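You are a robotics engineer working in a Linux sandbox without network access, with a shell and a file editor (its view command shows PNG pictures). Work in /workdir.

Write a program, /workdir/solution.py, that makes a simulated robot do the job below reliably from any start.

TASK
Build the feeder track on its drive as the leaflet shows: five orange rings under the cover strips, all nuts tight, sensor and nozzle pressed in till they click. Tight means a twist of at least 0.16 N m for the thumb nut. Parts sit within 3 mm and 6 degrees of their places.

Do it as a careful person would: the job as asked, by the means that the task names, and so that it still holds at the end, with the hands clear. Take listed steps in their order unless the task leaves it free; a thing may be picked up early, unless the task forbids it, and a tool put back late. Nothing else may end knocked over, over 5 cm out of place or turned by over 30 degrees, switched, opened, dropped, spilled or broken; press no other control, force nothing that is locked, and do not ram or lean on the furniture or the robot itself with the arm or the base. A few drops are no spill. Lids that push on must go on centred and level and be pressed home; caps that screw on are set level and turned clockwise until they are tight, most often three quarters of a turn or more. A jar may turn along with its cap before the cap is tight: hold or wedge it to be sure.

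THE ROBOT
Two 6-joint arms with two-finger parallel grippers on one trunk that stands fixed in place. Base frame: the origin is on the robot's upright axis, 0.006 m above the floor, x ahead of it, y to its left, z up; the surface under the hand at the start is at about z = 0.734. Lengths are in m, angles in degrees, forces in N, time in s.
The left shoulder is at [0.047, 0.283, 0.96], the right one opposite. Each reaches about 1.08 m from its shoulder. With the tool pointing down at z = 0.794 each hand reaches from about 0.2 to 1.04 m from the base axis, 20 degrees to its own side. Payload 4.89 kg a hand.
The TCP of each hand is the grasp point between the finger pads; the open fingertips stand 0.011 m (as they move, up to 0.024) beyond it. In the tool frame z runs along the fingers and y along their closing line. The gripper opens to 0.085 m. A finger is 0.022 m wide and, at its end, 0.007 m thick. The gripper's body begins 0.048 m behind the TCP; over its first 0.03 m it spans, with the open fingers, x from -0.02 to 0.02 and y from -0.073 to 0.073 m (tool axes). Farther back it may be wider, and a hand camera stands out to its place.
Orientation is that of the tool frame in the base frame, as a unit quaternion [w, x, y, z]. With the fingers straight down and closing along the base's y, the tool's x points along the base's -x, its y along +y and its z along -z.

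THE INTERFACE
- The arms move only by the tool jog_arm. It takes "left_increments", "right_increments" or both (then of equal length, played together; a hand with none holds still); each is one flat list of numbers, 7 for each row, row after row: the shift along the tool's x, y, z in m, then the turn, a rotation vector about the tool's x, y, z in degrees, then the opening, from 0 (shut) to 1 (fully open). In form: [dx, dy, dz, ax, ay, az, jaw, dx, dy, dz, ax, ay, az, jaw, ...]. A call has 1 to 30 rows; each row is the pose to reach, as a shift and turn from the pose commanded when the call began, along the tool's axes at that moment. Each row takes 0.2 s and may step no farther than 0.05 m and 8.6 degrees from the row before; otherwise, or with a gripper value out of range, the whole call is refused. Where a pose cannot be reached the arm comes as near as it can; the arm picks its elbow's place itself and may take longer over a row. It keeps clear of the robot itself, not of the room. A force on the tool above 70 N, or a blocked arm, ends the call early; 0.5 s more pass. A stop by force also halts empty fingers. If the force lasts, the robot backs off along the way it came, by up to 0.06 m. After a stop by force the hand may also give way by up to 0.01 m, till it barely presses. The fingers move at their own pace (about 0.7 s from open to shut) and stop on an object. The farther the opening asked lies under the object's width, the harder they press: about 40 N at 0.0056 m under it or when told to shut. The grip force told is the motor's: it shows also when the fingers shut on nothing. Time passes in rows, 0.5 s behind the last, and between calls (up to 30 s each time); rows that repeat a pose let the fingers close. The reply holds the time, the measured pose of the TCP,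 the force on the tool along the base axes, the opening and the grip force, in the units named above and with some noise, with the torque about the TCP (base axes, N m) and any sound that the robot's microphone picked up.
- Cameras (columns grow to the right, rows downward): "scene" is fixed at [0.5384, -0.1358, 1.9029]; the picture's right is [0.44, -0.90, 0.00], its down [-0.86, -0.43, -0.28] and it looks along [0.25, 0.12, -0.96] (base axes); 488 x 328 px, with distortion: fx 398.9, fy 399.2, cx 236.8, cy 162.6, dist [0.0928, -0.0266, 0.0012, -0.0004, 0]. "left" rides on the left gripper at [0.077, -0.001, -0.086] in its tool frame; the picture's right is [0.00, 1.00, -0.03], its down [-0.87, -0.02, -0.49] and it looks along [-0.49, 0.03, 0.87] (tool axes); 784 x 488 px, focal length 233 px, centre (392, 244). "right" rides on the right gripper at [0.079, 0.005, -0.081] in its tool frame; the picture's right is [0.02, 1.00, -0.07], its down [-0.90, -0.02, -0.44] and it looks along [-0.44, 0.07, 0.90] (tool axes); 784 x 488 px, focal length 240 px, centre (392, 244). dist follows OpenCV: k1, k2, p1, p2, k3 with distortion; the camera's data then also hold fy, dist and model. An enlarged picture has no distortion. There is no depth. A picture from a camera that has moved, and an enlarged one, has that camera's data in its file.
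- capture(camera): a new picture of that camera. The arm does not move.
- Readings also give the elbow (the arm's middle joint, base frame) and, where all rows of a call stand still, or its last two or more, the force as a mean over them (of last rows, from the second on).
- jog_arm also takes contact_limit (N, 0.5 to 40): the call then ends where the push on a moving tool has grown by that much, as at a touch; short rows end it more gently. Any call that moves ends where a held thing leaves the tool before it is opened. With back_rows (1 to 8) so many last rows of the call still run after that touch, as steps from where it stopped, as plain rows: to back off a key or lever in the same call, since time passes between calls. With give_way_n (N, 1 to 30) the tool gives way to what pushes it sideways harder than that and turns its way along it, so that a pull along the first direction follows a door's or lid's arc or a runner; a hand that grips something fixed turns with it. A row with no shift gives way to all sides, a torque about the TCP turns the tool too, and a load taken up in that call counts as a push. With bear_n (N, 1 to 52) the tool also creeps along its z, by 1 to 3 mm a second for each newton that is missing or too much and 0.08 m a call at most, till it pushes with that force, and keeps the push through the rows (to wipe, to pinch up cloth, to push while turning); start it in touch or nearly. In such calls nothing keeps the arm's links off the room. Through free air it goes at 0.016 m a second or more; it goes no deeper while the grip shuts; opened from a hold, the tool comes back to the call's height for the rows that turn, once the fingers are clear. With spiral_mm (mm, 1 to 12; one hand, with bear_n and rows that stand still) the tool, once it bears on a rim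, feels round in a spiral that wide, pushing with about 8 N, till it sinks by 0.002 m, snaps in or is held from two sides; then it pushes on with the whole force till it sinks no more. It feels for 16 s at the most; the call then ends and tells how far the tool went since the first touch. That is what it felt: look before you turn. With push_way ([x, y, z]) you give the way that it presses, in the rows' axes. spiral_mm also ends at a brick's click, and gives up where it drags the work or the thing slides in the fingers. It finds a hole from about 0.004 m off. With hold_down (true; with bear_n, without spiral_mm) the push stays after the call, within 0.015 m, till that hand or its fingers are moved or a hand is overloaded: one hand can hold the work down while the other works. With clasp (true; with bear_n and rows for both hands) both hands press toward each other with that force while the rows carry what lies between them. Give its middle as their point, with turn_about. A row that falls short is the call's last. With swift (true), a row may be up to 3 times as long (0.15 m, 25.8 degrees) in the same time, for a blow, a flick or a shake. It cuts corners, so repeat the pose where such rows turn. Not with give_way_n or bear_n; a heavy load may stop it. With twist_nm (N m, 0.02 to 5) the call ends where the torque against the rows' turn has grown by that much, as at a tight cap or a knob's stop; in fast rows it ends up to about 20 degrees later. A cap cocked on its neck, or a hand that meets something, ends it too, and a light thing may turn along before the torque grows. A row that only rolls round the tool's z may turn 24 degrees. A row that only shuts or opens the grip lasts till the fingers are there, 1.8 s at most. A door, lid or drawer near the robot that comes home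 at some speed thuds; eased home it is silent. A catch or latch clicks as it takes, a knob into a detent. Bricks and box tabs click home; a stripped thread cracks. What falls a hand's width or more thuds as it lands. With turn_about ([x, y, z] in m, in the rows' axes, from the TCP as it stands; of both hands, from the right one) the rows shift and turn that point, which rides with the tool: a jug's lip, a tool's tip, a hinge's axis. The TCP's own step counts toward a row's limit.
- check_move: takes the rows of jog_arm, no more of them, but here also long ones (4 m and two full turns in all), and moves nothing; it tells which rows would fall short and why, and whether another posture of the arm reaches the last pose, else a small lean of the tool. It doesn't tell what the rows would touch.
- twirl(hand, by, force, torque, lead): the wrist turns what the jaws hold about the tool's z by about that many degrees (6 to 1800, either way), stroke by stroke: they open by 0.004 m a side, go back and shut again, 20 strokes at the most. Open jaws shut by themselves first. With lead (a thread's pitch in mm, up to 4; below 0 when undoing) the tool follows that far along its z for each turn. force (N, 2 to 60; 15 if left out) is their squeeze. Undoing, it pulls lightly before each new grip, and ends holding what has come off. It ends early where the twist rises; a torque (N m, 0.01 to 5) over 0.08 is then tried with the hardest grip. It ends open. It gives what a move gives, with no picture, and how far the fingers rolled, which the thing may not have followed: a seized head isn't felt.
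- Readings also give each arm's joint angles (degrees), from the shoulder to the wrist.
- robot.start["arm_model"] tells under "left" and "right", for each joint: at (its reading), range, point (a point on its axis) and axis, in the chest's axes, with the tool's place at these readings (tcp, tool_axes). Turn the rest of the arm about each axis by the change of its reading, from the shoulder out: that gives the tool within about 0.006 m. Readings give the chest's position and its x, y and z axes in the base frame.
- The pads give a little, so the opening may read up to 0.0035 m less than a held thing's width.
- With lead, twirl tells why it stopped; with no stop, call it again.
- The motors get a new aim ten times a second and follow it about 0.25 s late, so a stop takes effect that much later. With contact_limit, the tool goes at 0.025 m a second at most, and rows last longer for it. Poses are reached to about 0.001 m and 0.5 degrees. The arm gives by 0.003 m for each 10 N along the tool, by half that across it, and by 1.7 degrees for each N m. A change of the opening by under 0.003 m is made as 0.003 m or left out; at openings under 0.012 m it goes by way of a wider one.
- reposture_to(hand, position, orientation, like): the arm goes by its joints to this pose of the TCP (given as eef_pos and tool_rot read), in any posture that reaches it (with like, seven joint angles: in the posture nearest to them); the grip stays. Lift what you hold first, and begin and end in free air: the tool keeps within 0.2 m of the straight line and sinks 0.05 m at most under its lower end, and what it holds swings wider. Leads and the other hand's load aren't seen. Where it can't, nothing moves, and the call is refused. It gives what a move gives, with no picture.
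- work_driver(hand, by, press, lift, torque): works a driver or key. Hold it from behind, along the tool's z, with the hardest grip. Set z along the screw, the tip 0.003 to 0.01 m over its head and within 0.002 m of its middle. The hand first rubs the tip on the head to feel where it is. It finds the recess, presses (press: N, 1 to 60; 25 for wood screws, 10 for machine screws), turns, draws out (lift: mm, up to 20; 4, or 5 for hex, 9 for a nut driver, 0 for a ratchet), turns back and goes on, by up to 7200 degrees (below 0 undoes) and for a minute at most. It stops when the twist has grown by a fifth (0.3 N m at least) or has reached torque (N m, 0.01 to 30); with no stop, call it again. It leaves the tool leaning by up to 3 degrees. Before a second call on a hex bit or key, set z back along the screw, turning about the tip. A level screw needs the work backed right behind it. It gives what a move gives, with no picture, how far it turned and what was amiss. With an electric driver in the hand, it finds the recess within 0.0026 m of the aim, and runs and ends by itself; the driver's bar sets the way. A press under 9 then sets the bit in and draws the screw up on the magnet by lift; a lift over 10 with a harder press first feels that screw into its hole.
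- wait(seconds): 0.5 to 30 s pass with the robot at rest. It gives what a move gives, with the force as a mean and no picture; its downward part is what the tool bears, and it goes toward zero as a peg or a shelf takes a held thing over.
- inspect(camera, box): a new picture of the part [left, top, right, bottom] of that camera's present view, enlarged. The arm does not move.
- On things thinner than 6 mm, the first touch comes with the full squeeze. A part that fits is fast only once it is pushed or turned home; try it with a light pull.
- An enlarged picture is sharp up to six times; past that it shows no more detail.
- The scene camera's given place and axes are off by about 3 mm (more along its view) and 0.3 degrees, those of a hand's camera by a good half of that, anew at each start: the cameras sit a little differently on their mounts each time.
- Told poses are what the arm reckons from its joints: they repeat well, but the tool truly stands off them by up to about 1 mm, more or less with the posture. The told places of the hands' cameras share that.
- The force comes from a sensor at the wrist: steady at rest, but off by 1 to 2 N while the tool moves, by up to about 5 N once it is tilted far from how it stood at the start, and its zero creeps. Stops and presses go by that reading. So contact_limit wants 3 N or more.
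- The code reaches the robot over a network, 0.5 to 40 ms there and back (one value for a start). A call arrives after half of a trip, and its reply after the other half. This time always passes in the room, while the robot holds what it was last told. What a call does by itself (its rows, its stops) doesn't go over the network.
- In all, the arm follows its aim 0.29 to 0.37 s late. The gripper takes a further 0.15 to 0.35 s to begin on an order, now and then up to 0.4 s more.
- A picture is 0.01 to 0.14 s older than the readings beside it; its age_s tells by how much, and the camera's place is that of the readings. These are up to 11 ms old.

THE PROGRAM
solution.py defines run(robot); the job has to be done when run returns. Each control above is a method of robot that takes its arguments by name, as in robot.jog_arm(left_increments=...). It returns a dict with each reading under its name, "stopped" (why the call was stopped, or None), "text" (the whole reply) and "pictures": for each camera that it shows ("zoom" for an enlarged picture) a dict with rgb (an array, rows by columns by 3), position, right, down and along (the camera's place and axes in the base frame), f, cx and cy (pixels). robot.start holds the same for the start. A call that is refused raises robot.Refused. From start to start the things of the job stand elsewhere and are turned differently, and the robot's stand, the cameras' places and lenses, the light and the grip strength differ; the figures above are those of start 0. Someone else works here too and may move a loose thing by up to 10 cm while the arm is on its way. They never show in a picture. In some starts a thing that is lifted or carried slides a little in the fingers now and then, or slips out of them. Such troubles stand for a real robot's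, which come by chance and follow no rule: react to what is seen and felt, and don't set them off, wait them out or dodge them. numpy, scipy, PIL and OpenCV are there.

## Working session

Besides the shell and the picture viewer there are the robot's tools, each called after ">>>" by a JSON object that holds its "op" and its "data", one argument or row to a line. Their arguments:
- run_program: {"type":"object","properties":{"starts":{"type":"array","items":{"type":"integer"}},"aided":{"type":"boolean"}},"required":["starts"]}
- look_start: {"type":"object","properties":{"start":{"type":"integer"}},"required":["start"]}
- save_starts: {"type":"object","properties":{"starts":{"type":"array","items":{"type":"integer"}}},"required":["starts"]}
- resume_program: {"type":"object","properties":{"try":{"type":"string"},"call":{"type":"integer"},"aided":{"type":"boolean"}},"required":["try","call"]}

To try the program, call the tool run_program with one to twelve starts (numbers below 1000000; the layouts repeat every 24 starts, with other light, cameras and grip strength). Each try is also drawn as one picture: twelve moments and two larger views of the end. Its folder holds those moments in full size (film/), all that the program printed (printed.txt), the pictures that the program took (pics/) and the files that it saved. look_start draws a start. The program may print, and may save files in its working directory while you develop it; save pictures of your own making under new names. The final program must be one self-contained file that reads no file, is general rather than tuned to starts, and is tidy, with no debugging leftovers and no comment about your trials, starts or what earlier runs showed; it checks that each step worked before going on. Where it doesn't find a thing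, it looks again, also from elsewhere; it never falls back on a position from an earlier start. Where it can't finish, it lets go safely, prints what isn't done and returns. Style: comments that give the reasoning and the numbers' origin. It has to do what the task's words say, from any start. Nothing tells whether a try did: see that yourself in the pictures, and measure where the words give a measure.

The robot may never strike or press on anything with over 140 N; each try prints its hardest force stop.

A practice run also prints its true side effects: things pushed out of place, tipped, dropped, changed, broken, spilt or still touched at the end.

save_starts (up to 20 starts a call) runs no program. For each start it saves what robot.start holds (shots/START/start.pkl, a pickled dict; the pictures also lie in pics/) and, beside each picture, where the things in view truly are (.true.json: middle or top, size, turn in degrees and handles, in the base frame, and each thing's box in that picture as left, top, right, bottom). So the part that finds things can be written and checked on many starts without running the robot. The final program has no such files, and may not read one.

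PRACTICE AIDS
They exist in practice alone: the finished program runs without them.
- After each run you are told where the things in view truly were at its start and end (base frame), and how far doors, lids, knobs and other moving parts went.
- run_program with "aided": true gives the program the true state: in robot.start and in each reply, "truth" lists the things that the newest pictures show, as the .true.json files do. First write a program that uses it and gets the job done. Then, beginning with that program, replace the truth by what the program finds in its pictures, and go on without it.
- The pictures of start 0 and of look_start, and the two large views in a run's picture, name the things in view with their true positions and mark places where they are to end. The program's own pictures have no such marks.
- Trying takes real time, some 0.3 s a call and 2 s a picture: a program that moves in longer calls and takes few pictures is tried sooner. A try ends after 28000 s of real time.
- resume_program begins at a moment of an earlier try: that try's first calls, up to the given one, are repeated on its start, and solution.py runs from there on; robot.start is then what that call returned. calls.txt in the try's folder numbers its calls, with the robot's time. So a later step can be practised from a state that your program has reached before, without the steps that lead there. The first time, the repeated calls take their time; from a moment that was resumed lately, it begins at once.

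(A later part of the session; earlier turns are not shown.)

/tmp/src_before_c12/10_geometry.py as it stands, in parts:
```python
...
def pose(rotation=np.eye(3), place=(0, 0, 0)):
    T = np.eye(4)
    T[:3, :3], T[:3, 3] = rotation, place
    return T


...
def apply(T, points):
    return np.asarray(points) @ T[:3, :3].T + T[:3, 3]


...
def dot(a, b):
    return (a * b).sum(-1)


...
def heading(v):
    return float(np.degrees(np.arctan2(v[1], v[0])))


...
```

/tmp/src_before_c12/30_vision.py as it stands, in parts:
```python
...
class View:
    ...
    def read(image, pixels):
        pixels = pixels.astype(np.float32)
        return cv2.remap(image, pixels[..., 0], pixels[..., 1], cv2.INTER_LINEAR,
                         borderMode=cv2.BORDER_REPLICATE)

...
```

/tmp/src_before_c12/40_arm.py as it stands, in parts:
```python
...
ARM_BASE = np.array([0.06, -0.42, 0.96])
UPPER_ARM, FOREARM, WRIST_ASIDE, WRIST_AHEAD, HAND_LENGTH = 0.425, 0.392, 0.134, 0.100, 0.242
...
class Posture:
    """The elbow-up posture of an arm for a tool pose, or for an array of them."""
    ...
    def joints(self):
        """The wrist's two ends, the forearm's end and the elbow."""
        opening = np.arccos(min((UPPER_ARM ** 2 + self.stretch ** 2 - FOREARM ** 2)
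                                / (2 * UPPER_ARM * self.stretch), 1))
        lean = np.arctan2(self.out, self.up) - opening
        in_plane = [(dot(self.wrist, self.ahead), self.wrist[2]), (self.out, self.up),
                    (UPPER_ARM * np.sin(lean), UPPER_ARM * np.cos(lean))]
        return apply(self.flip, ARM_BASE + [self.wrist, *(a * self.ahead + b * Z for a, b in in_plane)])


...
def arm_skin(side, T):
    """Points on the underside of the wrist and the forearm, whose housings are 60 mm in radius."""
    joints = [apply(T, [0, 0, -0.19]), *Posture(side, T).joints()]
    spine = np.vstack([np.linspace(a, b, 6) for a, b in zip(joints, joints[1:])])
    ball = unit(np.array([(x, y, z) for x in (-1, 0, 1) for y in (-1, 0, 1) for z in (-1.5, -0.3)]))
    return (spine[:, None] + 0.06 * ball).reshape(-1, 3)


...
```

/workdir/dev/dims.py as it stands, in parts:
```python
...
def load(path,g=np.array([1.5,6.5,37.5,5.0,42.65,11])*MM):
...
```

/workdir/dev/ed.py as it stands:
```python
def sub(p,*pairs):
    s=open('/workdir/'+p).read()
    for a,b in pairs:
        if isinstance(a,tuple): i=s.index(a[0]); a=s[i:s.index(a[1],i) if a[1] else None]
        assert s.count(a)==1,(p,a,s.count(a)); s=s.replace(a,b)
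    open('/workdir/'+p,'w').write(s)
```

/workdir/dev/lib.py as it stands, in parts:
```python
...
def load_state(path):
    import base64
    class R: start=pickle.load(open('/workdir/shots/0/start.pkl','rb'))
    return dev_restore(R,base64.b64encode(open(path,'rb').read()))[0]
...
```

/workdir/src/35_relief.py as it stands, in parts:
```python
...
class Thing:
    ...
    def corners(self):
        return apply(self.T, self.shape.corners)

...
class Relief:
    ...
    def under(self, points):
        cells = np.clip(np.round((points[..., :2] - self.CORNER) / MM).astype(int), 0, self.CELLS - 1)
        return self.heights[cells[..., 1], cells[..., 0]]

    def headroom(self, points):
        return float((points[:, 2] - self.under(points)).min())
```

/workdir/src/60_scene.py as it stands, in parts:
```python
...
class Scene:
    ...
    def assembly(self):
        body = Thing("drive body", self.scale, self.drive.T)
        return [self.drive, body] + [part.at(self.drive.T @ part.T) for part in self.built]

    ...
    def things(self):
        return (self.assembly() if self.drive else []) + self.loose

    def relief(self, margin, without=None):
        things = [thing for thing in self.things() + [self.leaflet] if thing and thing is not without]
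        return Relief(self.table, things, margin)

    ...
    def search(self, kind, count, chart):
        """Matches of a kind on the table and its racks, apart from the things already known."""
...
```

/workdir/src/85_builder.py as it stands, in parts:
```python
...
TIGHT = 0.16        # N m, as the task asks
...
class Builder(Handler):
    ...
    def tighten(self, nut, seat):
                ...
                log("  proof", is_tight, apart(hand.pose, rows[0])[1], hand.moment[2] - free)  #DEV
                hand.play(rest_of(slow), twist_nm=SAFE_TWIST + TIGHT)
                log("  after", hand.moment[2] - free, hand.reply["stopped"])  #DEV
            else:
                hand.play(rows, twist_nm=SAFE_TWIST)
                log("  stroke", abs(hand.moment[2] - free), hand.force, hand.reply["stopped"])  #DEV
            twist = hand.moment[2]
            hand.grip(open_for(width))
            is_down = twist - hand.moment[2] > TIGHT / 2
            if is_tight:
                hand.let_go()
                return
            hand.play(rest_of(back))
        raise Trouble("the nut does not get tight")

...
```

```bash
cd /workdir && cat src/60_scene.py src/70_grips.py
```

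```text
# ----------------------------------------------------------------------------------------------
# The scene: what lies where, and moving and looking among it
# ----------------------------------------------------------------------------------------------

class Scene:
    def __init__(self, robot):
        self.robot = robot
        self.hands = [Hand(robot, "left"), Hand(robot, "right")]
        self.busy = set(self.hands)     # the hands that are not parked
        self.table = 0.75               # a safe guess, for the first moves only
        self.drive = self.leaflet = self.table_edge = None
        self.loose = []                 # parts, racks and holder, in the base frame
        self.built = []                 # parts on the drive, in the drive's frame
        self.cluttered = None           # a chart, and where on it the table is not bare
        self.failures = []              # tool poses at which something went wrong
        self.phantoms = []              # finds that a closer look did not bear out

    @property
    def scale(self):
        return self.drive.scale

    def assembly(self):
        body = Thing("drive body", self.scale, self.drive.T)
        return [self.drive, body] + [part.at(self.drive.T @ part.T) for part in self.built]

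    def is_on_drive(self, thing):
        return thing.middle[2] > self.drive.T[2, 3]

    def things(self):
        return (self.assembly() if self.drive else []) + self.loose

    def relief(self, margin, without=None):
        things = [thing for thing in self.things() + [self.leaflet] if thing and thing is not without]
        return Relief(self.table, things, margin)

    # ------------------------------------------------------------------------------ moving

    def travel(self, hand, goal, stride=0.04):
        """Moves through free air, no higher than need be: a part that slips then falls less far."""
        for other in self.busy - {hand}:
            self.park(other)
        self.busy = {hand}
        self.fly(hand, goal, stride)

    def fly(self, hand, goal, stride=0.04):
        def hump(needs):
            needs = ndimage.maximum_filter1d(np.maximum(needs, 0), 3)
            return np.minimum(np.maximum.accumulate(needs), np.maximum.accumulate(needs[::-1])[::-1])

        hand.take_bearings()
        # A part that nobody has seen yet, or that has been moved, may stand 30 mm high.
        relief, path = Relief(self.table + 0.02, self.things(), 0.015), hand.sweep(hand.aim, goal)
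        for _ in range(2):
            if self.leaflet:
                backs = hump([0.012 - self.leaflet_gap(hand.skin(T)) for T in path])
                path = [shift(-back * self.leaflet.T[:3, 1]) @ T for back, T in zip(backs, path)]
            lifts = hump([0.018 - relief.headroom(hand.skin(T)) for T in path])
            path = [hand.within_reach(raised(T, lift)) for lift, T in zip(lifts, path)]
        # Straight up and straight down at the ends, as far as the arm's reach allows.
        up, down = ([hand.within_reach(raised(end, share * (top[2, 3] - end[2, 3]))) for share in (0.3, 0.7)]
                    for end, top in ((hand.aim, path[0]), (goal, path[-1])))
        if not hand.move(*up, *path, *down[::-1], goal, stride=stride) or apart(hand.pose, goal)[0] > 0.01:
            raise Trouble(f"the {hand.side} arm stopped on its way: {hand.reply['stopped']}")
        if apart(hand.pose, goal)[0] > 0.002: log("ARRIVAL", apart(hand.pose, goal))  #DEV

    def leaflet_gap(self, points):
        x, y, z = apply(inverse(self.leaflet.T), points).T
        side, _, top = self.leaflet.shape.high + 0.02
        return np.where((abs(x) < side) & (z < top), z / np.tan(np.radians(62)) - y, 1).min()

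    def park(self, hand):
        """Before its own shoulder a hand is out of the other's way and clear of the table."""
        self.fly(hand, shift(0.45, 0.5 if hand.side == "left" else -0.5, self.table + 0.3) @ POINTING_DOWN)
        self.busy.discard(hand)

    def hand_near(self, point):
        return self.hands[int(point[1] < 0)]

    def hand_for(self, point):
        """The hand that is at work, if the point is well within its sight, or else the nearer one."""
        for hand in self.busy:
            if Posture(hand.side, shift(point) @ POINTING_DOWN).stretch < LONGEST_STRETCH + 0.05:
                return hand
        return self.hand_near(point)

    # ------------------------------------------------------------------------------ looking

    def viewpoints(self, hand, point, distance, sight):
        """Tool poses from which the camera sees the point along about that line of sight, best first."""
        outward, yaw, options = hand.outward(point), yaw_of(hand.aim), []
        for lean, turned in itertools.product(range(-10, 41, 10), range(-180, 180, 15)):
            R = attitude(leaning(outward, lean), yaw + turned)
            for slant, farther in itertools.product(range(-20, 46, 5), (1, 1.25, 1.6)):
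                ray = unit(unit(sight) + np.tan(np.radians(slant)) * outward)
                x, y, z = ray @ R[:3, :3]
                ahead, aside = np.degrees(np.arctan2([-x, y], z))
                if -2 < ahead < 32 and abs(aside) < 35:     # where no finger is in the picture
                    cost = (abs(slant) + 30 * farther + 0.08 * abs(turned) + 0.2 * abs(lean)
                            + 0.2 * abs(ahead - 12) + 0.05 * abs(aside))
                    eye = point - farther * distance * ray
                    options.append((cost, pose(R[:3, :3], eye - R[:3, :3] @ hand.mount[:3, 3])))
        poses = np.array([T for _, T in sorted(options, key=lambda option: option[0])])
        return poses[Posture(hand.side, poses).feasible(0.002)]

    def look(self, hand, point, distance, sight=-Z):
        """Brings the camera to bear on a point; from another side, if the drive hides it."""
        relief, walls = self.relief(0.015), Relief(self.table, self.assembly() if self.drive else [], 0.004)
        for degrees in (0, 50, -50, 100, -100, 180):
            for T in self.viewpoints(hand, point, distance, apply(turn(Z, degrees), sight)):
                ray = np.linspace(point, apply(T, hand.mount[:3, 3]), 30)
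                in_sight = walls.headroom(ray) > 0 or walls.headroom(ray[:1]) <= 0
                if in_sight and relief.headroom(hand.skin(T)) > 0.018:
                    return self.travel(hand, T)
        raise Trouble(f"the {hand.side} camera cannot get a view of {np.round(point, 2)}")

    def overview(self, points):
        """Wide pictures from 0.35 m over the points, one arm's first."""
        views = []
        for point in sorted(points, key=lambda point: self.hand_near(point) not in self.busy):
            hand = self.hand_near(point)
            beyond = Posture(hand.side, shift(point) @ POINTING_DOWN).stretch - LONGEST_STRETCH
            point = np.asarray(point) - max(beyond - 0.17, 0) * hand.outward(point)
            self.look(hand, point, 0.35)
            if hand.grey is None:
                hand.mount = true_mount(hand.finger_pictures(), hand.told_mount)
            views.append(hand.view(point, 0.21))
            if hand.grey is None:
                hand.grey = np.median(views[-1].rgb[::4, ::4], axis=(0, 1))
        return views

    def find_the_drive(self):
        views = []
        for x, ys in ((0.83, (0.26, 0.08)), (0.7, (0.15, 0.45)), (0.95, (0.45, 0.15))):
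            views += self.overview([(x, side * y, self.table) for y in ys for side in (1, -1)])
            score, drive = find_drive(views)
            log("drive at first", round(score, 2), drive.scale, drive.T[:3, 3])  #DEV
            if score > 0.45:    # it may show in one picture only, which leaves its distance open
                around = apply(drive.T, [(-0.13, 0.03, 0), (0, -0.08, 0), (0.13, 0.03, 0)])
                views += self.overview([(*point[:2], self.table) for point in around])
                score, drive = find_drive(best_views(views, drive.middle, 5))
            log("drive", round(score, 2), drive.scale, drive.T[:3, 3])  #DEV
            if score > 0.52:
                self.drive, self.table = drive, drive.corners[:, 2].min()
                return views
        raise Trouble("the drive is nowhere to be seen")

    def table_points(self, rows, columns):
        """Points on the table in the drive's axes, in a snaking order."""
        return [apply(self.drive.T, [x, y, self.table - self.drive.T[2, 3]])
                for n, y in enumerate(rows) for x in columns[::-1 if n % 2 else 1]]

    def points_round(self, point):
        return [[*point[:2], self.table] + apply(turn(Z, degrees), 0.09 * X) for degrees in (45, 135, 225, 315)]

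    def survey(self):
        for hand in self.hands:
            self.park(hand)
        views = self.find_the_drive()
        views += self.overview(self.table_points((0.21, 0, -0.21), np.linspace(-0.44, 0.44, 5)))
        chart, yaw = Chart(views), heading(self.drive.T[:3, 0])
        edges = chart.edges(self.table)
        along, across, _ = np.moveaxis(apply(inverse(self.drive.T), chart.points(self.table)), -1, 0)

        bare = (abs(along) < 0.45) & (abs(across) < 0.2) & (cv2.blur(abs(edges), (31, 31)) < 0.05)
        for hand in self.hands:
            pixels = [(view, view.project(chart.points(self.table)[bare][::7])) for view in views if view.hand is hand]
            hand.grey = np.median(np.vstack([view.rgb[tuple(np.int32(at[view.shows(at)]).T[::-1])]
                                             for view, at in pixels]), axis=0)

        turns = yaw + np.arange(-25, 25, 0.5)
        self.leaflet = find_leaflet(chart, self.table, (across > 0.1) & (abs(along) < 0.6), turns)
        in_front = (across < -0.12) & (abs(along) < 0.6)
        self.table_edge = chart.border(edges * in_front, np.full(edges.shape, 0.5, np.float32), 0.8, turns)
        points = chart.points(self.table)
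        on_table = (abs(along) < 0.5) & (abs(across) < 0.33) & (apply(inverse(self.table_edge), points)[..., 1] > 0.02)
        self.cluttered = Chart([]), ~on_table | (cv2.blur(abs(chart.edges(self.table + 0.01)), (9, 9)) > 0.06)
        for kind in KINDS:
            self.loose += [thing for score, thing in self.search(kind, KINDS[kind].count, chart) if score > 0.7]
        dev_survey(self, chart)  #DEV

    def search(self, kind, count, chart):
        """Matches of a kind on the table and its racks, apart from the things already known."""
        points = chart.points(self.table)
        x, y, _ = np.moveaxis(apply(inverse(self.leaflet.T), points), -1, 0)
        allowed = (y < 0.005) | (abs(x) > self.leaflet.shape.high[0] - 0.005)
        allowed &= apply(inverse(self.table_edge), points)[..., 1] > -0.06
        allowed &= abs(apply(inverse(self.drive.T), points)[..., 0]) < 0.64
        # Parts lie on the table, on a rack's board (6 mm) or on its battens (14 mm).
        floors = self.table + np.array([0] if kind in ("big rack", "ring rack", "holder") else [0.002, 0.012])
        return find_things(kind, count, self.scale, chart, floors, allowed, self.things(), self.phantoms)

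    def search_track(self, kind, chart):
        """Matches of a kind that has fallen onto the drive or onto what is built there."""
        x, y, _ = np.moveaxis(apply(inverse(self.drive.T), chart.points(self.table)), -1, 0)
        allowed, top = (abs(x) < 0.13) & (abs(y) < 0.045), self.drive.T[2, 3]
        return [match for floors in ([0.003, 0.013], [0.022, 0.032]) for match in
                find_things(kind, 1, self.scale, chart, top + np.array(floors), allowed, self.things(), self.phantoms)]

    def look_for(self, kind, point):
        """Finds a part that has been moved or dropped: round where it was last, then everywhere."""
        views, matches = [], []
        for points in (self.points_round(point), self.table_points((-0.25, -0.08, 0.12), np.linspace(-0.53, 0.53, 6))):
            views += self.overview(points)
            chart = Chart(views)
            matches += self.search(kind, 1, chart)
            if all(score < 0.92 for score, _ in matches):
                matches += self.search_track(kind, chart)
            dev_chart(self, chart, [thing for _, thing in matches])  #DEV
            if any(score > 0.75 for score, _ in matches):
                break
        # A part that leans on something matches only half as well; the closer look will tell.
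        score, part = max(matches, key=lambda match: match[0], default=(0, None))
        if score > 0.4:
            log("look_for", kind, score, part.middle, "from", point, dev_err(part))  #DEV
            part.is_fresh = True
            self.loose.append(part)

    def revise(self, part):
        """Finds the things next to a part anew: one may have been moved, or was half hidden at first."""
        ground = Relief(self.table, [part], 0.04)
        near = [thing for thing in self.loose if thing is not part
                and (ground.under(apply(thing.T, thing.shape.skin)).max() > self.table + MM or overlap(part, thing))]
        chart = Chart(self.overview(self.points_round(part.middle) + [thing.middle for thing in near]))
        self.loose = [thing for thing in self.loose if thing not in near]
        for kind, count in collections.Counter(thing.kind for thing in near).items():
            self.loose += [thing for score, thing in self.search(kind, count, chart) if score > 0.7]
        dev_chart(self, chart, [])  #DEV

    def stopovers(self, part, kept_free=()):
        """Poses on bare table in which a part may be let go, and how far (mm) it topples down from each."""
        chart, cluttered = self.cluttered
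        points = chart.points(self.table)
        others = [thing for thing in (*self.things(), self.leaflet, *kept_free) if thing is not part]
        taken = cluttered | (Relief(self.table, others, 0.01).under(points) > self.table + MM)
        free = ndimage.distance_transform_edt(~taken) * chart.cell
        ways = [(lie, height, 0) for lie in KINDS[part.kind].lies for height in ((0, 6) if part.kind == "bed" else (0,))]
        ways += [((X, tilt), fall, fall) for tilt in TOPPLES.get(part.kind, ()) for fall in (1, 5, 9, 18, 30)]
        lying = [(resting(part.kind, part.scale, turn(Z, yaw) @ turn(*lie), (0, 0, height * MM)), fall)
                 for lie, height, fall in ways for yaw in range(0, 360, 15)]
        # Roomy spots near the part, well within an arm's reach and not behind the drive come first.
        x, y, _ = np.moveaxis(apply(inverse(self.drive.T), points), -1, 0)
        reach = np.linalg.norm(abs(points[..., :2]) - abs(ARM_BASE[:2]), axis=-1)
        merit = (np.minimum(free, part.shape.size[0] / 2 + 0.05) - 0.05 * np.linalg.norm(points - part.middle, axis=-1)
                 - 0.3 * np.maximum(reach - 0.82, 0) - 0.025 * ((abs(x) < 0.17) & (y > 0)))
        found, spots = [], 0
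        for _ in range(60):
            spot, count = points[np.unravel_index(merit.argmax(), merit.shape)], len(found)
            for thing, fall in lying:
                cells = (apply(thing.T, thing.shape.skin)[:, :2] + spot[:2] - chart.low) / chart.cell
< truncated lines 252-253 >
...               found.append((shift(spot) @ thing.T, fall))
            spots += len(found) > count
            if spots == 5:
                break
            merit[np.linalg.norm(points - spot, axis=-1) < (0.12 if len(found) > count else 0.03)] = -1
        # Long parts may also go across the big rack's battens.
        relief = Relief(self.table, [thing for thing in others if thing.kind != "big rack"], 0.015)
        for rack in [t for t in self.loose if t.kind == "big rack" and part.shape.is_long]:
            for x, yaw in itertools.product(np.arange(-0.09, 0.1, 0.015), (75, 90, 105, 255, 270, 285)):
                T = rack.T @ shift(x, 0, rack.shape.high[2]) @ turn(Z, yaw)
                if relief.under(apply(T, part.shape.skin)).max() < self.table + MM:
                    found.append((T, 0))
        return [T for T, _ in found], np.array([fall for _, fall in found])


# ----------------------------------------------------------------------------------------------
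# Choosing a grip that works both where a part lies and where it has to go
# ----------------------------------------------------------------------------------------------

# A pinch, in the part's frame and in mm: the closing line, the way the fingers point, the width,
# the spots that may come between the pads, how far the tips may pass them (best first), and the
# steepest slant of the fingers with which the part can still be built in.
Pinch = collections.namedtuple("Pinch", "across toward width spots depths slant")
BLOCK_PINCHES = [Pinch(X, -Z, 19.8, [(0, 0, 22)], (9, 6, 3), 55),
                 Pinch(Y, -Z, 31.7, [(0, 0, 24)], (5, 3), 55),
                 *(Pinch(Z, toward, 29.7, [(0, 0, 15.15)], (5, 2), -1) for toward in (X, Y))]
PINCHES = {
    "bed": [Pinch(Y, -Z, 59, [(x, 0, 4) for x in (0, -9, 9, -18, 18)], (9, 6, 3, 1), 35),
            Pinch(Y, -Z, 59, [(x, 0, 4) for x in (-34, 34, -50, 50)], (6, 3, 1), -1)],
    "rail": [Pinch(Y, -Z, 12.8, [(x, 0, 5.5) for x in (0, -12, 12, -24, 24)], (4.2, 3, 1.5), 25),
             Pinch(Y, -Z, 12.8, [(x, 0, 5.5) for x in (-45, 45, -70, 70, -95, 95)], (4.2, 1.5), -1)]
    + [Pinch(Z, side * Y, 9, [(x, 0, 4.5) for x in (0, -30, 30, -60, 60, -90, 90)], (5, 2, -1), -1)
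       for side in (-1, 1)],
    "strip": [Pinch(Y, -Z, 2.8, [(0, 7, 11)], (6.5, 4), 30),
              Pinch(X, -Z, 27.8, [(0, 7, 11)], (6.5, 4, 1), 30),
              Pinch(Z, -Y, 3, [(x, 6, 1.5) for x in (-28, 28, -48, 48, -68, 68)], (4, 2.5), -1),
              Pinch(Z, Y, 3, [(x, -3, 1.5) for x in (0, -35, 35, -68, 68)], (5, 3), -1),
              Pinch(Y, -Z, 16.8, [(x, 0, 2) for x in (-35, 35, -68, 68)], (1.2,), -1)],
    "stop": BLOCK_PINCHES,
    "air": BLOCK_PINCHES,
    "ring": [Pinch(X, -Z, 31.9, [(0, 0, 3.5)], (1.5, 0.5), 12)],
    "nut": [Pinch(X, -Z, 21.6, [(0, 0, 12)], (6, 4, 2), 50),
            Pinch(Z, Y, 16.6, [(0, 0, 8.3)], (5, 2), -1)],
    "nozzle": [Pinch(X, -Z, 13.8, [(0, 0, z) for z in (30, 33)], (7, 5, 3, 1), 55),
               Pinch(X, Z, 7.9, [(0, 0, 7)], (4, 2), -1),
               Pinch(Z, Y, 38.3, [(0, 0, 19.55)], (4, 2), -1)],
    "sensor": [Pinch(X, -Z, 13.8, [(0, 0, z) for z in (29, 32, 35)], (7, 5, 3, 1), 55),
               Pinch(X, Z, 11.8, [(0, 0, 7)], (4, 2), -1),
               Pinch(Z, Y, 42.4, [(0, 0, 21.5)], (4, 2), -1)],
}
SLANTS = [0, 3, 6, 9, 12, 16, *range(20, 181, 5)]

# Let go at one of these tilts, a part falls upright: its centroid is then inside its lowest edge.
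TOPPLES = {"ring": (60, 70), "strip": (-60, 60, 67), "rail": (-45, 45)}

# The tool's pose in the part's frame, whether the part can be built in when held so, and by how
# much the fingers may come short of that pose and still hold it.
Hold = collections.namedtuple("Hold", "cost width tool builds spare")
# The tool's pose for taking the part, and the pose that the part is to be brought into.
Plan = collections.namedtuple("Plan", "cost hand hold take goal")


def bites(shape, tool, width):
    """Whether the hand would meet the part anywhere but with its pads."""
    points = apply(tool, np.vstack(hand_skin(round(width / MM) + 1)))
    points = points[((points > shape.low) & (points < shape.high)).all(1)]
    return any((solid.depth(points) < 0).any() for solid in shape.solids)


@functools.lru_cache(None)
def holds(kind, scale):
    found, k, shape = [], scale * MM, kit_shape(kind, scale)
    for number, pinch in enumerate(PINCHES[kind]):
        is_across = pinch.across is Z or (shape.is_long and pinch.across is Y)
        slants = sorted({side * slant for slant in SLANTS for side in (-1, 1) if slant <= 40 or not is_across})
        for side, slant in itertools.product((-1, 1), slants):
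            y = side * pinch.across
            R = turn(y, slant) @ pose(np.c_[np.cross(y, pinch.toward), y, pinch.toward])
            # Slanted pads may hold the spot with a corner, which keeps that corner off the table.
            asides = (0, -4, 4, -7, 7, -9, 9) if slant % 90 and not is_across else (0,)
            if is_across and pinch.across is Y and abs(slant) >= 20:
                asides = (0, 7 * np.sign(slant))
            for spot, depth, aside in itertools.product(pinch.spots, pinch.depths, asides):
                cost = (2 * number + 0.2 * (abs(spot[0]) + abs(spot[2] - pinch.spots[0][2]))
                        + 3 * pinch.depths.index(depth) + 0.6 * abs(aside) + 8 * (abs(aside) > 7))
                tool = shift(k * np.array(spot)) @ R @ shift(aside * MM, 0, k * depth - fingertip(k * pinch.width))
                if not bites(shape, tool, k * pinch.width):
                    spare = k * (depth - min(pinch.depths) + 2)
                    found.append(Hold(cost, k * pinch.width, tool, abs(slant) <= pinch.slant, spare))
    return found


def twins(kind, T):
    """The poses in which a part looks just as it does in this one."""
    return [T @ turn(Z, degrees) for degrees in range(0, 360, KINDS[kind].period or 10)]


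def backed(T, distance):
    """A tool pose drawn back as steeply as the gap between its fingers allows."""
    return shift(distance * unit(Z - T[2, 1] * T[:3, 1])) @ T


class Room:
    """Tells whether the hand fits in somewhere."""

    def __init__(self, scene, without=None):
        self.fine, self.coarse = scene.relief(1 * MM, without), scene.relief(7 * MM, without)
        self.table, self.failures = scene.table, scene.failures

    def is_clear(self, hand, T, *openings):
        skins = [hand_skin(round(opening / MM)) for opening in openings]
        return (all(self.fine.headroom(apply(T, fingers)) > 0.6 * MM for fingers, _ in skins)
                and self.coarse.headroom(apply(T, skins[-1][1])) > 5 * MM
                and self.coarse.headroom(arm_skin(hand.side, T)) > 10 * MM)

    def fits(self, hand, T, *openings):
        return hand.reaches(T) and self.is_clear(hand, T, *openings)

    def grips(self, hand, T, width):
        """Whether the hand has room to come in open and to shut."""
        way_in = (hand.within_reach(backed(T, mm * MM)) for mm in (12, 22, 34))
        return (self.fits(hand, T, width, open_for(width))
                and all(self.is_clear(hand, before, open_for(width)) for before in way_in))

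    def costs(self, hand, tools, widths):
        """For tool poses (holds by poses): how awkward each is, infinite where it plainly fails."""
        posture = Posture(hand.side, tools)
        tilt = np.degrees(np.arccos(np.clip(-tools[..., 2, 2], -1, 1)))
        costs = (0.2 * tilt + (tilt / 12) ** 2 + np.maximum(abs(posture.roll) - 120, 0) / 25
                 + 100 * np.maximum(posture.stretch - 0.78, 0)
                 + 250 * np.maximum(self.table + 0.17 - ARM_BASE[2] - posture.wrist[..., 2], 0))
        costs[~posture.feasible() | (tilt > 70)] = np.inf
        at = np.nonzero(np.isfinite(costs))
        tools, widths = tools[at], widths[at[0]]

        def heights(relief, points):
            points = points @ np.swapaxes(tools[:, :3, :3], 1, 2) + tools[:, None, :3, 3]
            return (points[..., 2] - relief.under(points)).min(1, initial=1)

        corners = np.array([(x, y, 1) for x in (-1, 1) for y in (-1, 1)])
        pads = np.c_[0 * widths, widths / 2 + FINGER_GAP, fingertip(widths)][:, None]
        tips = corners * (pads + [0.011, 0.007, 0])
        body = np.hstack([corners * (pads + [0.0195, 0.013, -0.046]), corners * (pads + [0.014, 0.031, -0.050]),
                          corners * np.c_[(0 * widths + 0.014, *knuckle(widths + 2 * FINGER_GAP))][:, None],
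                          corners * (0 * pads + [0.034, 0.028, -0.068]) + [0.082, 0, 0]])
        wrist = 0 * pads + [0, 0, -0.19]
        meets = ((heights(self.fine, tips) < 0.6 * MM) | (heights(self.coarse, body) < 5 * MM)
                 | (heights(self.coarse, wrist) < 0.07))
        costs[at] += np.where(meets, np.inf, 2 * (heights(self.coarse, tips) < 0))
        for T in self.failures:
            is_near = np.linalg.norm(tools[:, :3, 3] - T[:3, 3], axis=1) < 0.02
            costs[at] += 4 * (is_near & ((tools[:, :3, :3] * T[:3, :3]).sum((1, 2)) > 2.9))
        return costs


class Planner:
    """Finds the grip for a part: straight to its seat, or to a stopover for a better grip."""

    STOPOVER = 25       # what setting a part down and taking it again costs

    def __init__(self, scene, part, start):
        self.scene, self.part, self.room = scene, part, Room(scene, part)
        self.holds = holds(part.kind, part.scale)
        self.own, self.widths, self.tools, self.builds, spares = map(np.array, zip(*self.holds))
        is_round = not KINDS[part.kind].period
        if is_round and abs(start[2, 2]) < 0.95:    # lying: its x is made level, for the pads to close along
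            start = start @ turn(Z, heading(start[2, :2]) + 90)
        straight = [T for T in twins(part.kind, start) if not is_round or abs(T[2, 0]) < 0.6]
        # At a price, the shutting fingers may turn a part a little, or roll a long one.
        nudges = [(0, np.eye(4))]
        if not is_round or abs(start[2, 2]) < 0.95:
            nudges += [(30, turn(Z, degrees)) for degrees in (-7, 7) if part.kind != "bed"]
        if part.shape.is_long:
            nudges += [(3 * abs(degrees), turn(start[:3, 0], degrees)) for degrees in (-4, 4, -8, 8, -13, 13)]
        middle = apply(start, part.shape.middle)
        self.starts = [about(middle, nudge) @ T for _, nudge in nudges for T in straight]
        self.taking = self.costs(self.starts) + np.repeat([price for price, _ in nudges], len(straight))
        # Of a rolled hand one fingertip stands higher, and that one too has to reach well down the part.
        rolls = np.repeat([np.hypot(*nudge[2, :2]) for _, nudge in nudges], len(straight))
        self.taking[:, np.outer(self.widths / 2, rolls) > spares[:, None] - 1.5 * MM] = np.inf

    def costs(self, poses):
        """Hands by holds by the part's poses."""
        return np.array([np.hstack([self.room.costs(hand, (T @ self.tools)[:, None], self.widths)
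                                    for T in poses]) for hand in self.scene.hands])

    def works(self, hand, hold, T):
        """Whether the open hand gets to this hold, past the other things and past the part itself."""
        way_in = (inverse(T) @ backed(T @ hold.tool, mm * MM) for mm in (2, 4, 7, 11, 16))
        return (self.room.grips(hand, T @ hold.tool, hold.width)
                and not any(bites(self.part.shape, tool, open_for(hold.width) - 2 * MM) for tool in way_in))

    def best(self, starts, taking, goals, giving, surcharges=0):
        """The cheapest pair of ends that stands the close check, and the goal's number.

        Ends that fail the check are struck out."""
        totals = self.own + taking.min(2) + (giving + surcharges).min(2)
        while np.isfinite(totals.min()):
            h, n = at = np.unravel_index(totals.argmin(), totals.shape)
            hand, hold = self.scene.hands[h], self.holds[n]
            start, goal = taking[at].argmin(), (giving[at] + surcharges).argmin()
            if not self.works(hand, hold, starts[start]):
                taking[h, n, start] = np.inf
            elif not self.works(hand, hold, goals[goal]):
                giving[h, n, goal] = np.inf
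            else:
                return Plan(totals[at], hand, hold, starts[start] @ hold.tool, goals[goal]), goal
            totals[at] = hold.cost + taking[at].min() + (giving[at] + surcharges).min()
        return None, None

    def any_grip(self):
        """A plan, or None, that takes the part and leaves it where it is."""
        return self.best(self.starts, self.taking, self.starts, self.taking)[0]

    def aside(self, kept_free):
        """A plan, or None, that only takes the part out of the way."""
        stops = [T for T, fall in zip(*self.scene.stopovers(self.part, kept_free))
                 if 0 < fall < 10 or angle(T[2, :3], self.part.T[2, :3]) < 20 or T[2, 2] > 0.99]
        return self.best(self.starts, self.taking, stops, self.costs(stops))[0] if stops else None

    def plan(self, seat, lift, stopovers_made):
        """A plan, or None, and whether it leads to the seat, which is entered from so far above."""
        if np.isinf(self.taking).all():
            return None, False
        seats, toll = twins(self.part.kind, seat), self.STOPOVER * (1 + stopovers_made)
        seating = self.costs(seats) + 0.3 * self.costs([raised(T, lift) for T in seats])
        seating[:, ~self.builds] = np.inf
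        if self.part.kind == "ring":    # the fingers have to stand over the rails
            seating[:, :, [abs(T[:3, 0] @ seat[:3, 1]) < 0.99 for T in seats]] = np.inf
        direct, _ = self.best(self.starts, self.taking, seats, seating)
        if direct and direct.cost < toll + 10:
            return direct, True

        stops, falls = self.scene.stopovers(self.part)
        if not stops:
            return direct, True
        goals, giving = seats + stops, np.dstack([seating, self.costs(stops)])
        ends = np.r_[np.zeros(len(seats)), np.where(falls, toll + 10 + falls, np.inf)]
        for _ in range(40):
            # From the seat backward: what it costs to go on from each stopover, by up to two more.
            onward, struck = ends, np.isinf(giving).sum()
            for _ in range(3):
                from_hold = self.own + (giving + onward).min(2)
                onward = np.where(np.isinf(ends), toll + (giving + from_hold[..., None]).min((0, 1)), ends)
            plan, first = _, n = self.best(self.starts, self.taking, goals, giving, onward)
            # The close check of the way on may strike out what made that stopover cheap.
            for _ in range(3):
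                if n is not None and np.isinf(ends[n]):
                    _, n = self.best(goals[n:n + 1], giving[..., n:n + 1], goals, giving, onward)
            if not plan or np.isinf(giving).sum() == struck:
                break
        return plan, bool(plan) and first < len(seats)
```

```bash
cd /workdir && cat dev/lib.py | head -80; grep -h "^80[1256] " runs/044_start114/replies.txt | cut -c1-700; cat dev/devhooks.py | grep -n "replies" -A8 | head -50; ls runs/044_start114/film
```

```text
import os; os.environ["OMP_NUM_THREADS"]=os.environ["OPENBLAS_NUM_THREADS"]="1"
import glob,pickle,json,sys,os,time
for f in sorted(glob.glob('/workdir/src/*.py')): exec(compile(open(f).read(),f,'exec'))
exec(open('/workdir/dev/devhooks.py').read())
LOG=[]
def log(*a): LOG.append(' '.join(str(_f(x)) for x in a))
from PIL import Image
def campose(p):
    R=np.array([p['right'],p['down'],p['along']]).T; u,_,v=np.linalg.svd(R); return pose(u@v,p['position'])
def toolpose(d,side):
    q=d[side+'_tool_rot']; return pose(Rotation.from_quat([*q[1:],q[0]]).as_matrix(),d[side+'_eef_pos'])
def mosaic(ims,cols,f='/tmp/a.png'):
    h=max(i.shape[0] for i in ims); w=max(i.shape[1] for i in ims)
    M=np.zeros((h*((len(ims)+cols-1)//cols),w*cols,3),np.uint8)
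    for k,i in enumerate(ims): M[h*(k//cols):h*(k//cols)+i.shape[0],w*(k%cols):w*(k%cols)+i.shape[1]]=i
    Image.fromarray(M).save(f)
def dots(im,px,col=(255,0,255),r=1):
    for u in px: cv2.circle(im,(int(round(u[0]*16)),int(round(u[1]*16))),int(r*16),col,-1,cv2.LINE_AA,4)
    return im
def truth_of(s):
    seen={}
    for c in ['scene','left','right']:
        for t in json.load(open(f'/workdir/shots/{s}/pics/000_{c}.true.json'))['things']:
            seen[(t['name'],tuple(t['centre']))]=t
    return [seen[k] for k in sorted(seen)]
class FH:
    def __init__(s,side,grey=None): s.side=side; s.grey=grey; s.opening=0.085
def load_views(run):
    H={}
    return [View(p,c,t,H.setdefault(side,FH(side,g))) for p,c,t,side,g in pickle.load(open(f'/workdir/runs/{run}/views.pkl','rb'))]
def load_state(path):
    import base64
    class R: start=pickle.load(open('/workdir/shots/0/start.pkl','rb'))
    return dev_restore(R,base64.b64encode(open(path,'rb').read()))[0]
KN={'track bed':'bed','guide rail':'rail','cover strip':'strip','stop block':'stop','air block':'air','trial ring':'ring','queue sensor':'sensor','blast nozzle':'nozzle','thumb nut':'nut'}
def true_things(s):
    tr=truth_of(s); S=[t for t in tr if t['name']=='track bed'][0]['size'][0]/0.23; out=[]
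    for t in tr:
        k=KN[t['name']]; sh=kit_shape(k,S)
        out.append((k,sh,shift(t['centre'])@turn(Z,t['yaw'])@turn(X,t['tilt'] if t['tilt']>20 else 0)@shift(-sh.middle),t))
    return S,out
def overlay(view,items,centre=None,half=0.14,out=(520,330)):
    """crop round centre, enlarged, with model edges"""
    if centre is None: lo=np.zeros(2); k=out[0]/784
    else:
        c=view.project(np.asarray(centre)); r=half/view.pixel_size(np.asarray(centre)); k=out[0]/(2*r); lo=c-np.array(out)/2/k
    im=cv2.warpAffine(view.rgb,np.array([[k,0,-lo[0]*k],[0,k,-lo[1]*k]]),out,flags=cv2.INTER_CUBIC)
    for n,(sh,T) in enumerate(items):
        dots(im,(edges_in(view,sh,T)[1]-lo)*k,[(255,0,255),(0,255,0),(0,255,255),(255,255,0)][n%4],0.7)
    return im
def pmap(job,args):
    from multiprocessing import Pool
    cv2.setNumThreads(1)
    with Pool(2) as p:
        for l in p.imap(job,args): yield l
ALL=[s+k for s in range(12) for k in (0,24)]
def pic_view(run,n,sc):
    """the View of a saved zoom picture, with the state's hand calibration"""
    import re
    calls=[int(l.split()[0]) for l in open(f'/workdir/runs/{run}/calls.txt') if 'inspect' in l]
    f=sorted(glob.glob(f'/workdir/runs/{run}/pics/*_zoom.json'),key=lambda f:int(os.path.basename(f).split('_')[0]))[calls.index(n)]
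    p=json.load(open(f)); p['rgb']=np.array(Image.open(f[:-4]+'png').convert('RGB'))
    last=[l for l in open(f'/workdir/runs/{run}/replies.txt') if int(l.split()[0])<n][-1]
    hand=sc.hands[0 if 'left_eef_pos' in last else 1]; hand.opening=float(re.search(r'grip_width: ([0-9.]+)',last).group(1))
    tool=camera_pose(p)@inverse(hand.told_mount); return View(p,tool@hand.mount,tool,hand)
801 jog_arm {'contact_limit': 6} | time: 1818.6; left_eef_pos: [1.001, 0.0219, 0.793]; left_tool_rot: [0.228, 0.848, -0.278, 0.389]; left_contact_force: [-0.5, 0.6, -1.1]; left_moment: [-0.12, -0.15, 0.02]; left_grip_width: 0.0195; left_finger_force: 0.0; left joints allow a turn about the tool's z of: [340.0, -10.0]
802 jog_arm {'contact_limit': 4} | time: 1822.0; left_eef_pos: [1.0039, 0.0381, 0.7919]; left_tool_rot: [0.226, 0.845, -0.276, 0.399]; left_contact_force: [-0.7, 1.0, -1.3]; left_moment: [-0.17, -0.21, -0.01]; left_grip_width: 0.0195; left_finger_force: 0.0; left joints allow a turn about the tool's z of: [340.0, -10.0]; the left forearm leant on something, up to 73 N; hardest press of base, trunk or arm so far: 73 N; stops so far: 1; stopped in row 9 (left hand): the arm was blocked (forearm on something outside); the commanded pose is now the measured one
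805 jog_arm {'contact_limit': 4} | time: 1831.2; left_eef_pos: [1.0009, 0.0296, 0.7767]; left_tool_rot: [0.228, 0.848, -0.276, 0.391]; left_contact_force: [-0.5, 1.3, -0.9]; left_moment: [-0.2, -0.16, -0.04]; left_grip_width: 0.0195; left_finger_force: 0.0; left joints allow a turn about the tool's z of: [340.0, -10.0]; the left forearm leant on something, up to 41 N; hardest press of base, trunk or arm so far: 81 N; stops so far: 3; stopped in row 8 (left hand): the force on the tool changed by as much as was asked; the commanded pose now lies on the row's line, as far along as the tool got
806 jog_arm {} | time: 1833.1; left_eef_pos: [1.0036, 0.0338, 0.8097]; left_tool_rot: [0.228, 0.848, -0.276, 0.391]; left_contact_force: [-1.1, 0.8, -2.0]; left_moment: [-0.22, -0.29, 0.03]; left_grip_width: 0.0195; left_finger_force: 0.2; left joints allow a turn about the tool's z of: [340.0, -10.0]; the left forearm leant on something, up to 4 N; hardest press of base, trunk or arm so far: 81 N; stops so far: 3
23:                with open("replies.txt", "a") as f:
24-                    print(DEV["calls"], name, {k: v for k, v in kw.items() if "increments" not in k}, "|", "; ".join(l for l in out["text"].split("\n") if not any(w in l[:22] for w in ("chest", "elbow", "joint angles", ("right_" if "left_increments" in kw or kw.get("hand") == "left" else "left_")))), file=f)
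25-            return out
26-        return call
27-def dev_survey(scene, ch): dev_chart(scene, ch, [], "")
28-def dev_chart(scene, ch, more, tag=None):
29-    tag = f"_{DEV['calls']:04d}" if tag is None else tag
30-    pickle.dump([(dict(rgb=v.rgb, f=v.f, cx=v.centre[0] + .5, cy=v.centre[1] + .5), v.camera, v.tool, v.hand.side, v.hand.grey) for v in ch.views], open(f"views{tag}.pkl", "wb"))
31-    im = np.stack([ch.mean(scene.table + 0.01, lambda v: np.ascontiguousarray(v.rgb[..., c])).real for c in range(3)], -1).astype(np.uint8)
00_0s.png
01_58s.png
02_155s.png
03_217s.png
04_334s.png
05_470s.png
06_733s.png
07_1013s.png
08_1250s.png
09_1463s.png
10_1802s.png
11_2095s.png
```

View /workdir/runs/044_start114/map.png

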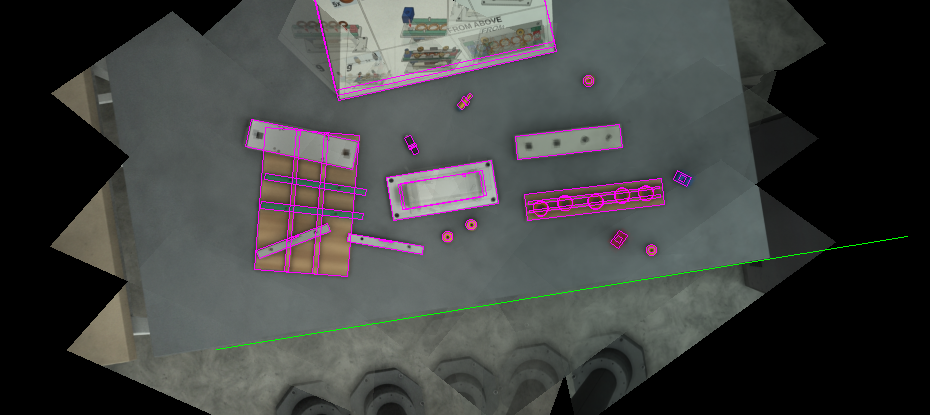

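```bash
cd /workdir && cat > /tmp/a.py <<'E'
exec(open('/workdir/dev/lib.py').read())
np.set_printoptions(precision=3,suppress=True,linewidth=150)
sc=load_state('/workdir/runs/044_start114/state_0791.pkl')
def P(p,q): return pose(Rotation.from_quat([*q[1:],q[0]]).as_matrix(),p)
print('table',sc.table,'drive',sc.drive.T[:3,3],heading(sc.drive.T[:3,0]))
for t in sc.assembly()+sc.loose: print(t.kind,t.middle,t.corners[:,2].max())
print('leaflet',sc.leaflet.T[:3,3],sc.leaflet.shape.high)
for p,q in [([1.001, 0.0219, 0.793],[0.228, 0.848, -0.278, 0.389]),([1.0039, 0.0381, 0.7919],[0.226, 0.845, -0.276, 0.399]),([1.0009, 0.0296, 0.7767],[0.228, 0.848, -0.276, 0.391])]:
    T=P(p,q); po=Posture('left',T); print('z',T[:3,2],'stretch',po.stretch,'bend',po.bend); print(np.vstack([apply(T,[0,0,-0.19]),po.joints()]))
    s=arm_skin('left',T); r=sc.relief(0.007); h=s[:,2]-r.under(s); print('headroom',h.min(),s[h.argmin()])
st=pickle.load(open('/workdir/shots/0/start.pkl','rb'))
print(json.dumps(st['arm_model']['left'],default=lambda a:np.round(a,4).tolist())[:1800])
E
python /tmp/a.py; sed -n 10,26p dev/devhooks.py
```

```text
table 0.7445105964733939 drive [0.839 0.045 0.819] -80.80873640082235
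drive [0.839 0.045 0.796] 0.8481880240191648
drive body [0.839 0.045 0.78 ] 0.80861908083245
bed [0.839 0.045 0.823] 0.8267364621175002
rail [0.861 0.048 0.831] 0.8353172631248527
rail [0.817 0.041 0.831] 0.8353177227026921
stop [ 0.853 -0.044  0.834] 0.8477129552348305
ring [ 0.849 -0.019  0.83 ] 0.8333142122923081
ring [0.844 0.013 0.83 ] 0.8333130733903469
ring [0.839 0.044 0.83 ] 0.8333119344883857
ring [0.834 0.075 0.83 ] 0.8333107955864245
ring [0.829 0.107 0.83 ] 0.8333096566844632
air [0.824 0.133 0.834] 0.8477065253979325
strip [0.859 0.048 0.844] 0.8522862538490278
strip [0.819 0.041 0.844] 0.8522868129025901
nut [0.868 0.001 0.846] 0.8540042100075538
nut [0.853 0.095 0.846] 0.8540007898815442
nut [ 0.825 -0.006  0.846] 0.8540046695853932
nut [0.809 0.088 0.846] 0.8540012494593836
holder [ 0.935 -0.208  0.755] 0.7645152463611137
big rack [0.814 0.316 0.751] 0.7582112058041949
ring rack [ 0.82  -0.26   0.751] 0.7582111073549263
nozzle [ 1.016 -0.001  0.751] 0.759713762743852
sensor [0.931 0.106 0.752] 0.7609449296389839
leaflet [1.071 0.035 0.744] [0.224 0.311 0.3  ]
z [ 0.533 -0.603 -0.593] stretch 0.7759651288016151 bend 58.59159133580814
[[0.9   0.136 0.906]
 [0.872 0.168 0.937]
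 [0.891 0.3   0.937]
 [0.822 0.31  0.865]
 [0.474 0.361 1.037]]
headroom 0.03282001818226421 [0.855 0.149 0.868]
z [ 0.549 -0.602 -0.58 ] stretch 0.7722787241890466 bend 58.04527904133543
[[0.9   0.152 0.902]
 [0.871 0.184 0.932]
 [0.888 0.317 0.932]
 [0.82  0.325 0.859]
 [0.474 0.368 1.039]]
headroom 0.03511590601129755 [0.859 0.136 0.87 ]
z [ 0.537 -0.602 -0.59 ] stretch 0.7751524591874088 bend 58.318203412453066
[[0.899 0.144 0.889]
 [0.871 0.175 0.92 ]
 [0.889 0.308 0.92 ]
 [0.82  0.317 0.848]
 [0.476 0.364 1.029]]
headroom 0.019308178980739776 [0.859 0.127 0.857]
{"at": [5.47, 9.95, 0.0, 85.57, 95.55, 90.0, 5.5], "range": [[-170.0, 170.0], [-95.0, 112.0], [0.0, 0.0], [2.0, 164.0], [-66.0, 273.0], [-170.0, 170.0], [-175.0, 175.0]], "point": [[0.06, 0.42, 0.0], [0.0468, 0.2826, 0.0], [0.0468, 0.2826, 0.0], [0.1325, 0.406, 0.4186], [0.5209, 0.3688, 0.3808], [0.5088, 0.2424, 0.3808], [0.6083, 0.2329, 0.2809]], "axis": [[0.0, 0.0, -1.0], [0.0954, 0.9954, 0.0], [0.0, 0.0, 0.0], [0.0954, 0.9954, 0.0], [-0.0954, -0.9954, 0.0], [0.9954, -0.0954, 0.0004], [-0.0004, 0.0, 1.0]], "slides": [false, false, false, false, false, false, false], "tcp": [0.6084, 0.2329, 0.1388], "tool_axes": [[-1.0, -0.0006, -0.0004], [-0.0006, 1.0, 0.0], [0.0004, 0.0, -1.0]]}
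def mmd(T): return f"{np.round(T[:3, 3] * 1000, 2)}{np.round(rotation_vector(T), 2)}"
def log(*a):
    a = [_f(x) for x in a]
    with open("log.txt", "a") as f:
        print(f"[{DEV['calls']} {time.time() - _T0:.0f}s]", *a, file=f)
class Spy:
    def __init__(s, r): s.r = r; s.start = r.start; s.Refused = r.Refused
    def __getattr__(s, name):
        def call(**kw):
            DEV["calls"] += 1
            out = getattr(s.r, name)(**kw)
            if out.get("truth") and out.get("pictures"): DEV["truth"] = out["truth"]
            if name != "inspect":
                with open("replies.txt", "a") as f:
                    print(DEV["calls"], name, {k: v for k, v in kw.items() if "increments" not in k}, "|", "; ".join(l for l in out["text"].split("\n") if not any(w in l[:22] for w in ("chest", "elbow", "joint angles", ("right_" if "left_increments" in kw or kw.get("hand") == "left" else "left_")))), file=f)
            return out
        return call
```

View /workdir/runs/044_start114/film/10_1802s.png

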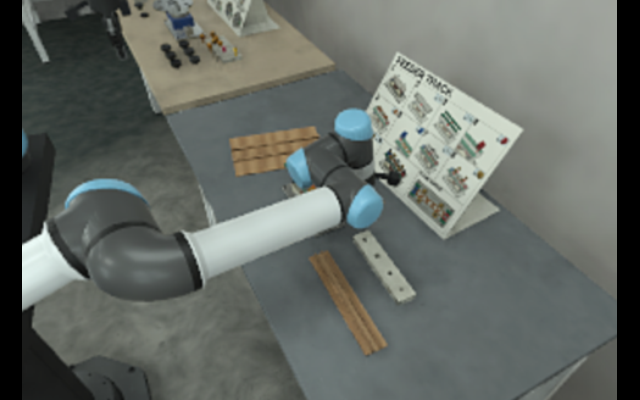

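```bash
cd /workdir && cat > /tmp/e.py <<'E'
exec(open('/workdir/dev/ed.py').read())
sub('src/40_arm.py',
('''        """The wrist's two ends, the forearm's end and the elbow."""''','''        """The wrist's two ends, the forearm's end beside them and the elbow."""'''),
('''        in_plane = [(dot(self.wrist, self.ahead), self.wrist[2]), (self.out, self.up),
                    (UPPER_ARM * np.sin(lean), UPPER_ARM * np.cos(lean))]
        return apply(self.flip, ARM_BASE + [self.wrist, *(a * self.ahead + b * Z for a, b in in_plane)])
''','''        forearm, elbow = self.out * self.ahead + self.up * Z, UPPER_ARM * (np.sin(lean) * self.ahead + np.cos(lean) * Z)
        return apply(self.flip, ARM_BASE + [self.wrist, forearm + WRIST_ASIDE * np.cross(Z, self.ahead), forearm, elbow])
'''))
sub('src/85_builder.py',
('''            is_down = twist - hand.moment[2] > TIGHT / 2
''','''            is_down = abs(twist - hand.moment[2]) > TIGHT / 2      # after a stop, the wrist twists back
'''))
E
python /tmp/e.py; cat > dev/armroom.py <<'E'
exec(open('/workdir/dev/lib.py').read())
import re
np.set_printoptions(precision=3,suppress=True,linewidth=150)
def P(p,q): return pose(Rotation.from_quat([*q[1:],q[0]]).as_matrix(),p)
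def job(run):
    states=sorted(glob.glob(run+'/state_*.pkl')); marks=[int(s[-8:-4]) for s in states]; cur=None; out=[]
    for l in open(run+'/replies.txt'):
        n=int(l.split()[0]); m=re.search(r'(left|right)_eef_pos: (\[[^\]]*\]); \w+: (\[[^\]]*\])',l)
        k=np.searchsorted(marks,n)-1
        if not m or k<0: continue
        T=P(eval(m[2]),eval(m[3])); po=Posture(m[1],T)
        if po.up+0.96>0.95 and po.wrist[2]+0.96>0.95: continue
        if cur!=k: cur=k; sc=load_state(states[k]); r=sc.relief(0.007); pts=np.vstack([apply(t.T,t.shape.skin) for t in sc.things()])
        j=[apply(T,[0,0,-0.19]),*po.joints()]; spine=np.vstack([np.linspace(a,b,12) for a,b in zip(j,j[1:])])
        d=np.linalg.norm(spine[:,None]-pts[None],axis=-1).min(1); d=np.minimum(d,spine[:,2]-sc.table)
        out.append((round(d.min()*1000),round(r.headroom(arm_skin(m[1],T))*1000),n,int(d.argmin()),'LEANT'*('leant on' in l)))
    return run[-12:],sorted(out)[:4]
for run,o in pmap(job,sorted(r for a in sys.argv[1:] for r in glob.glob(f'/workdir/runs/{a}_*'))):
    if o and o[0][0]<80: print(run,o)
E
python dev/armroom.py 042 043 044
```

```text
043_start103 [(70, 16, 756, 0, ''), (70, 16, 757, 0, ''), (151, 91, 820, 0, ''), (151, 91, 821, 0, '')]
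043_start106 [(65, 14, 917, 11, ''), (66, 14, 918, 11, ''), (81, 34, 919, 9, ''), (83, 36, 916, 9, '')]
/043_start97 [(75, 43, 739, 0, ''), (75, 43, 740, 0, ''), (88, 62, 741, 0, ''), (90, 65, 738, 0, '')]
044_start114 [(41, -29, 805, 23, 'LEANT'), (42, -33, 801, 23, ''), (48, -17, 799, 23, ''), (49, -3, 820, 23, '')]
```

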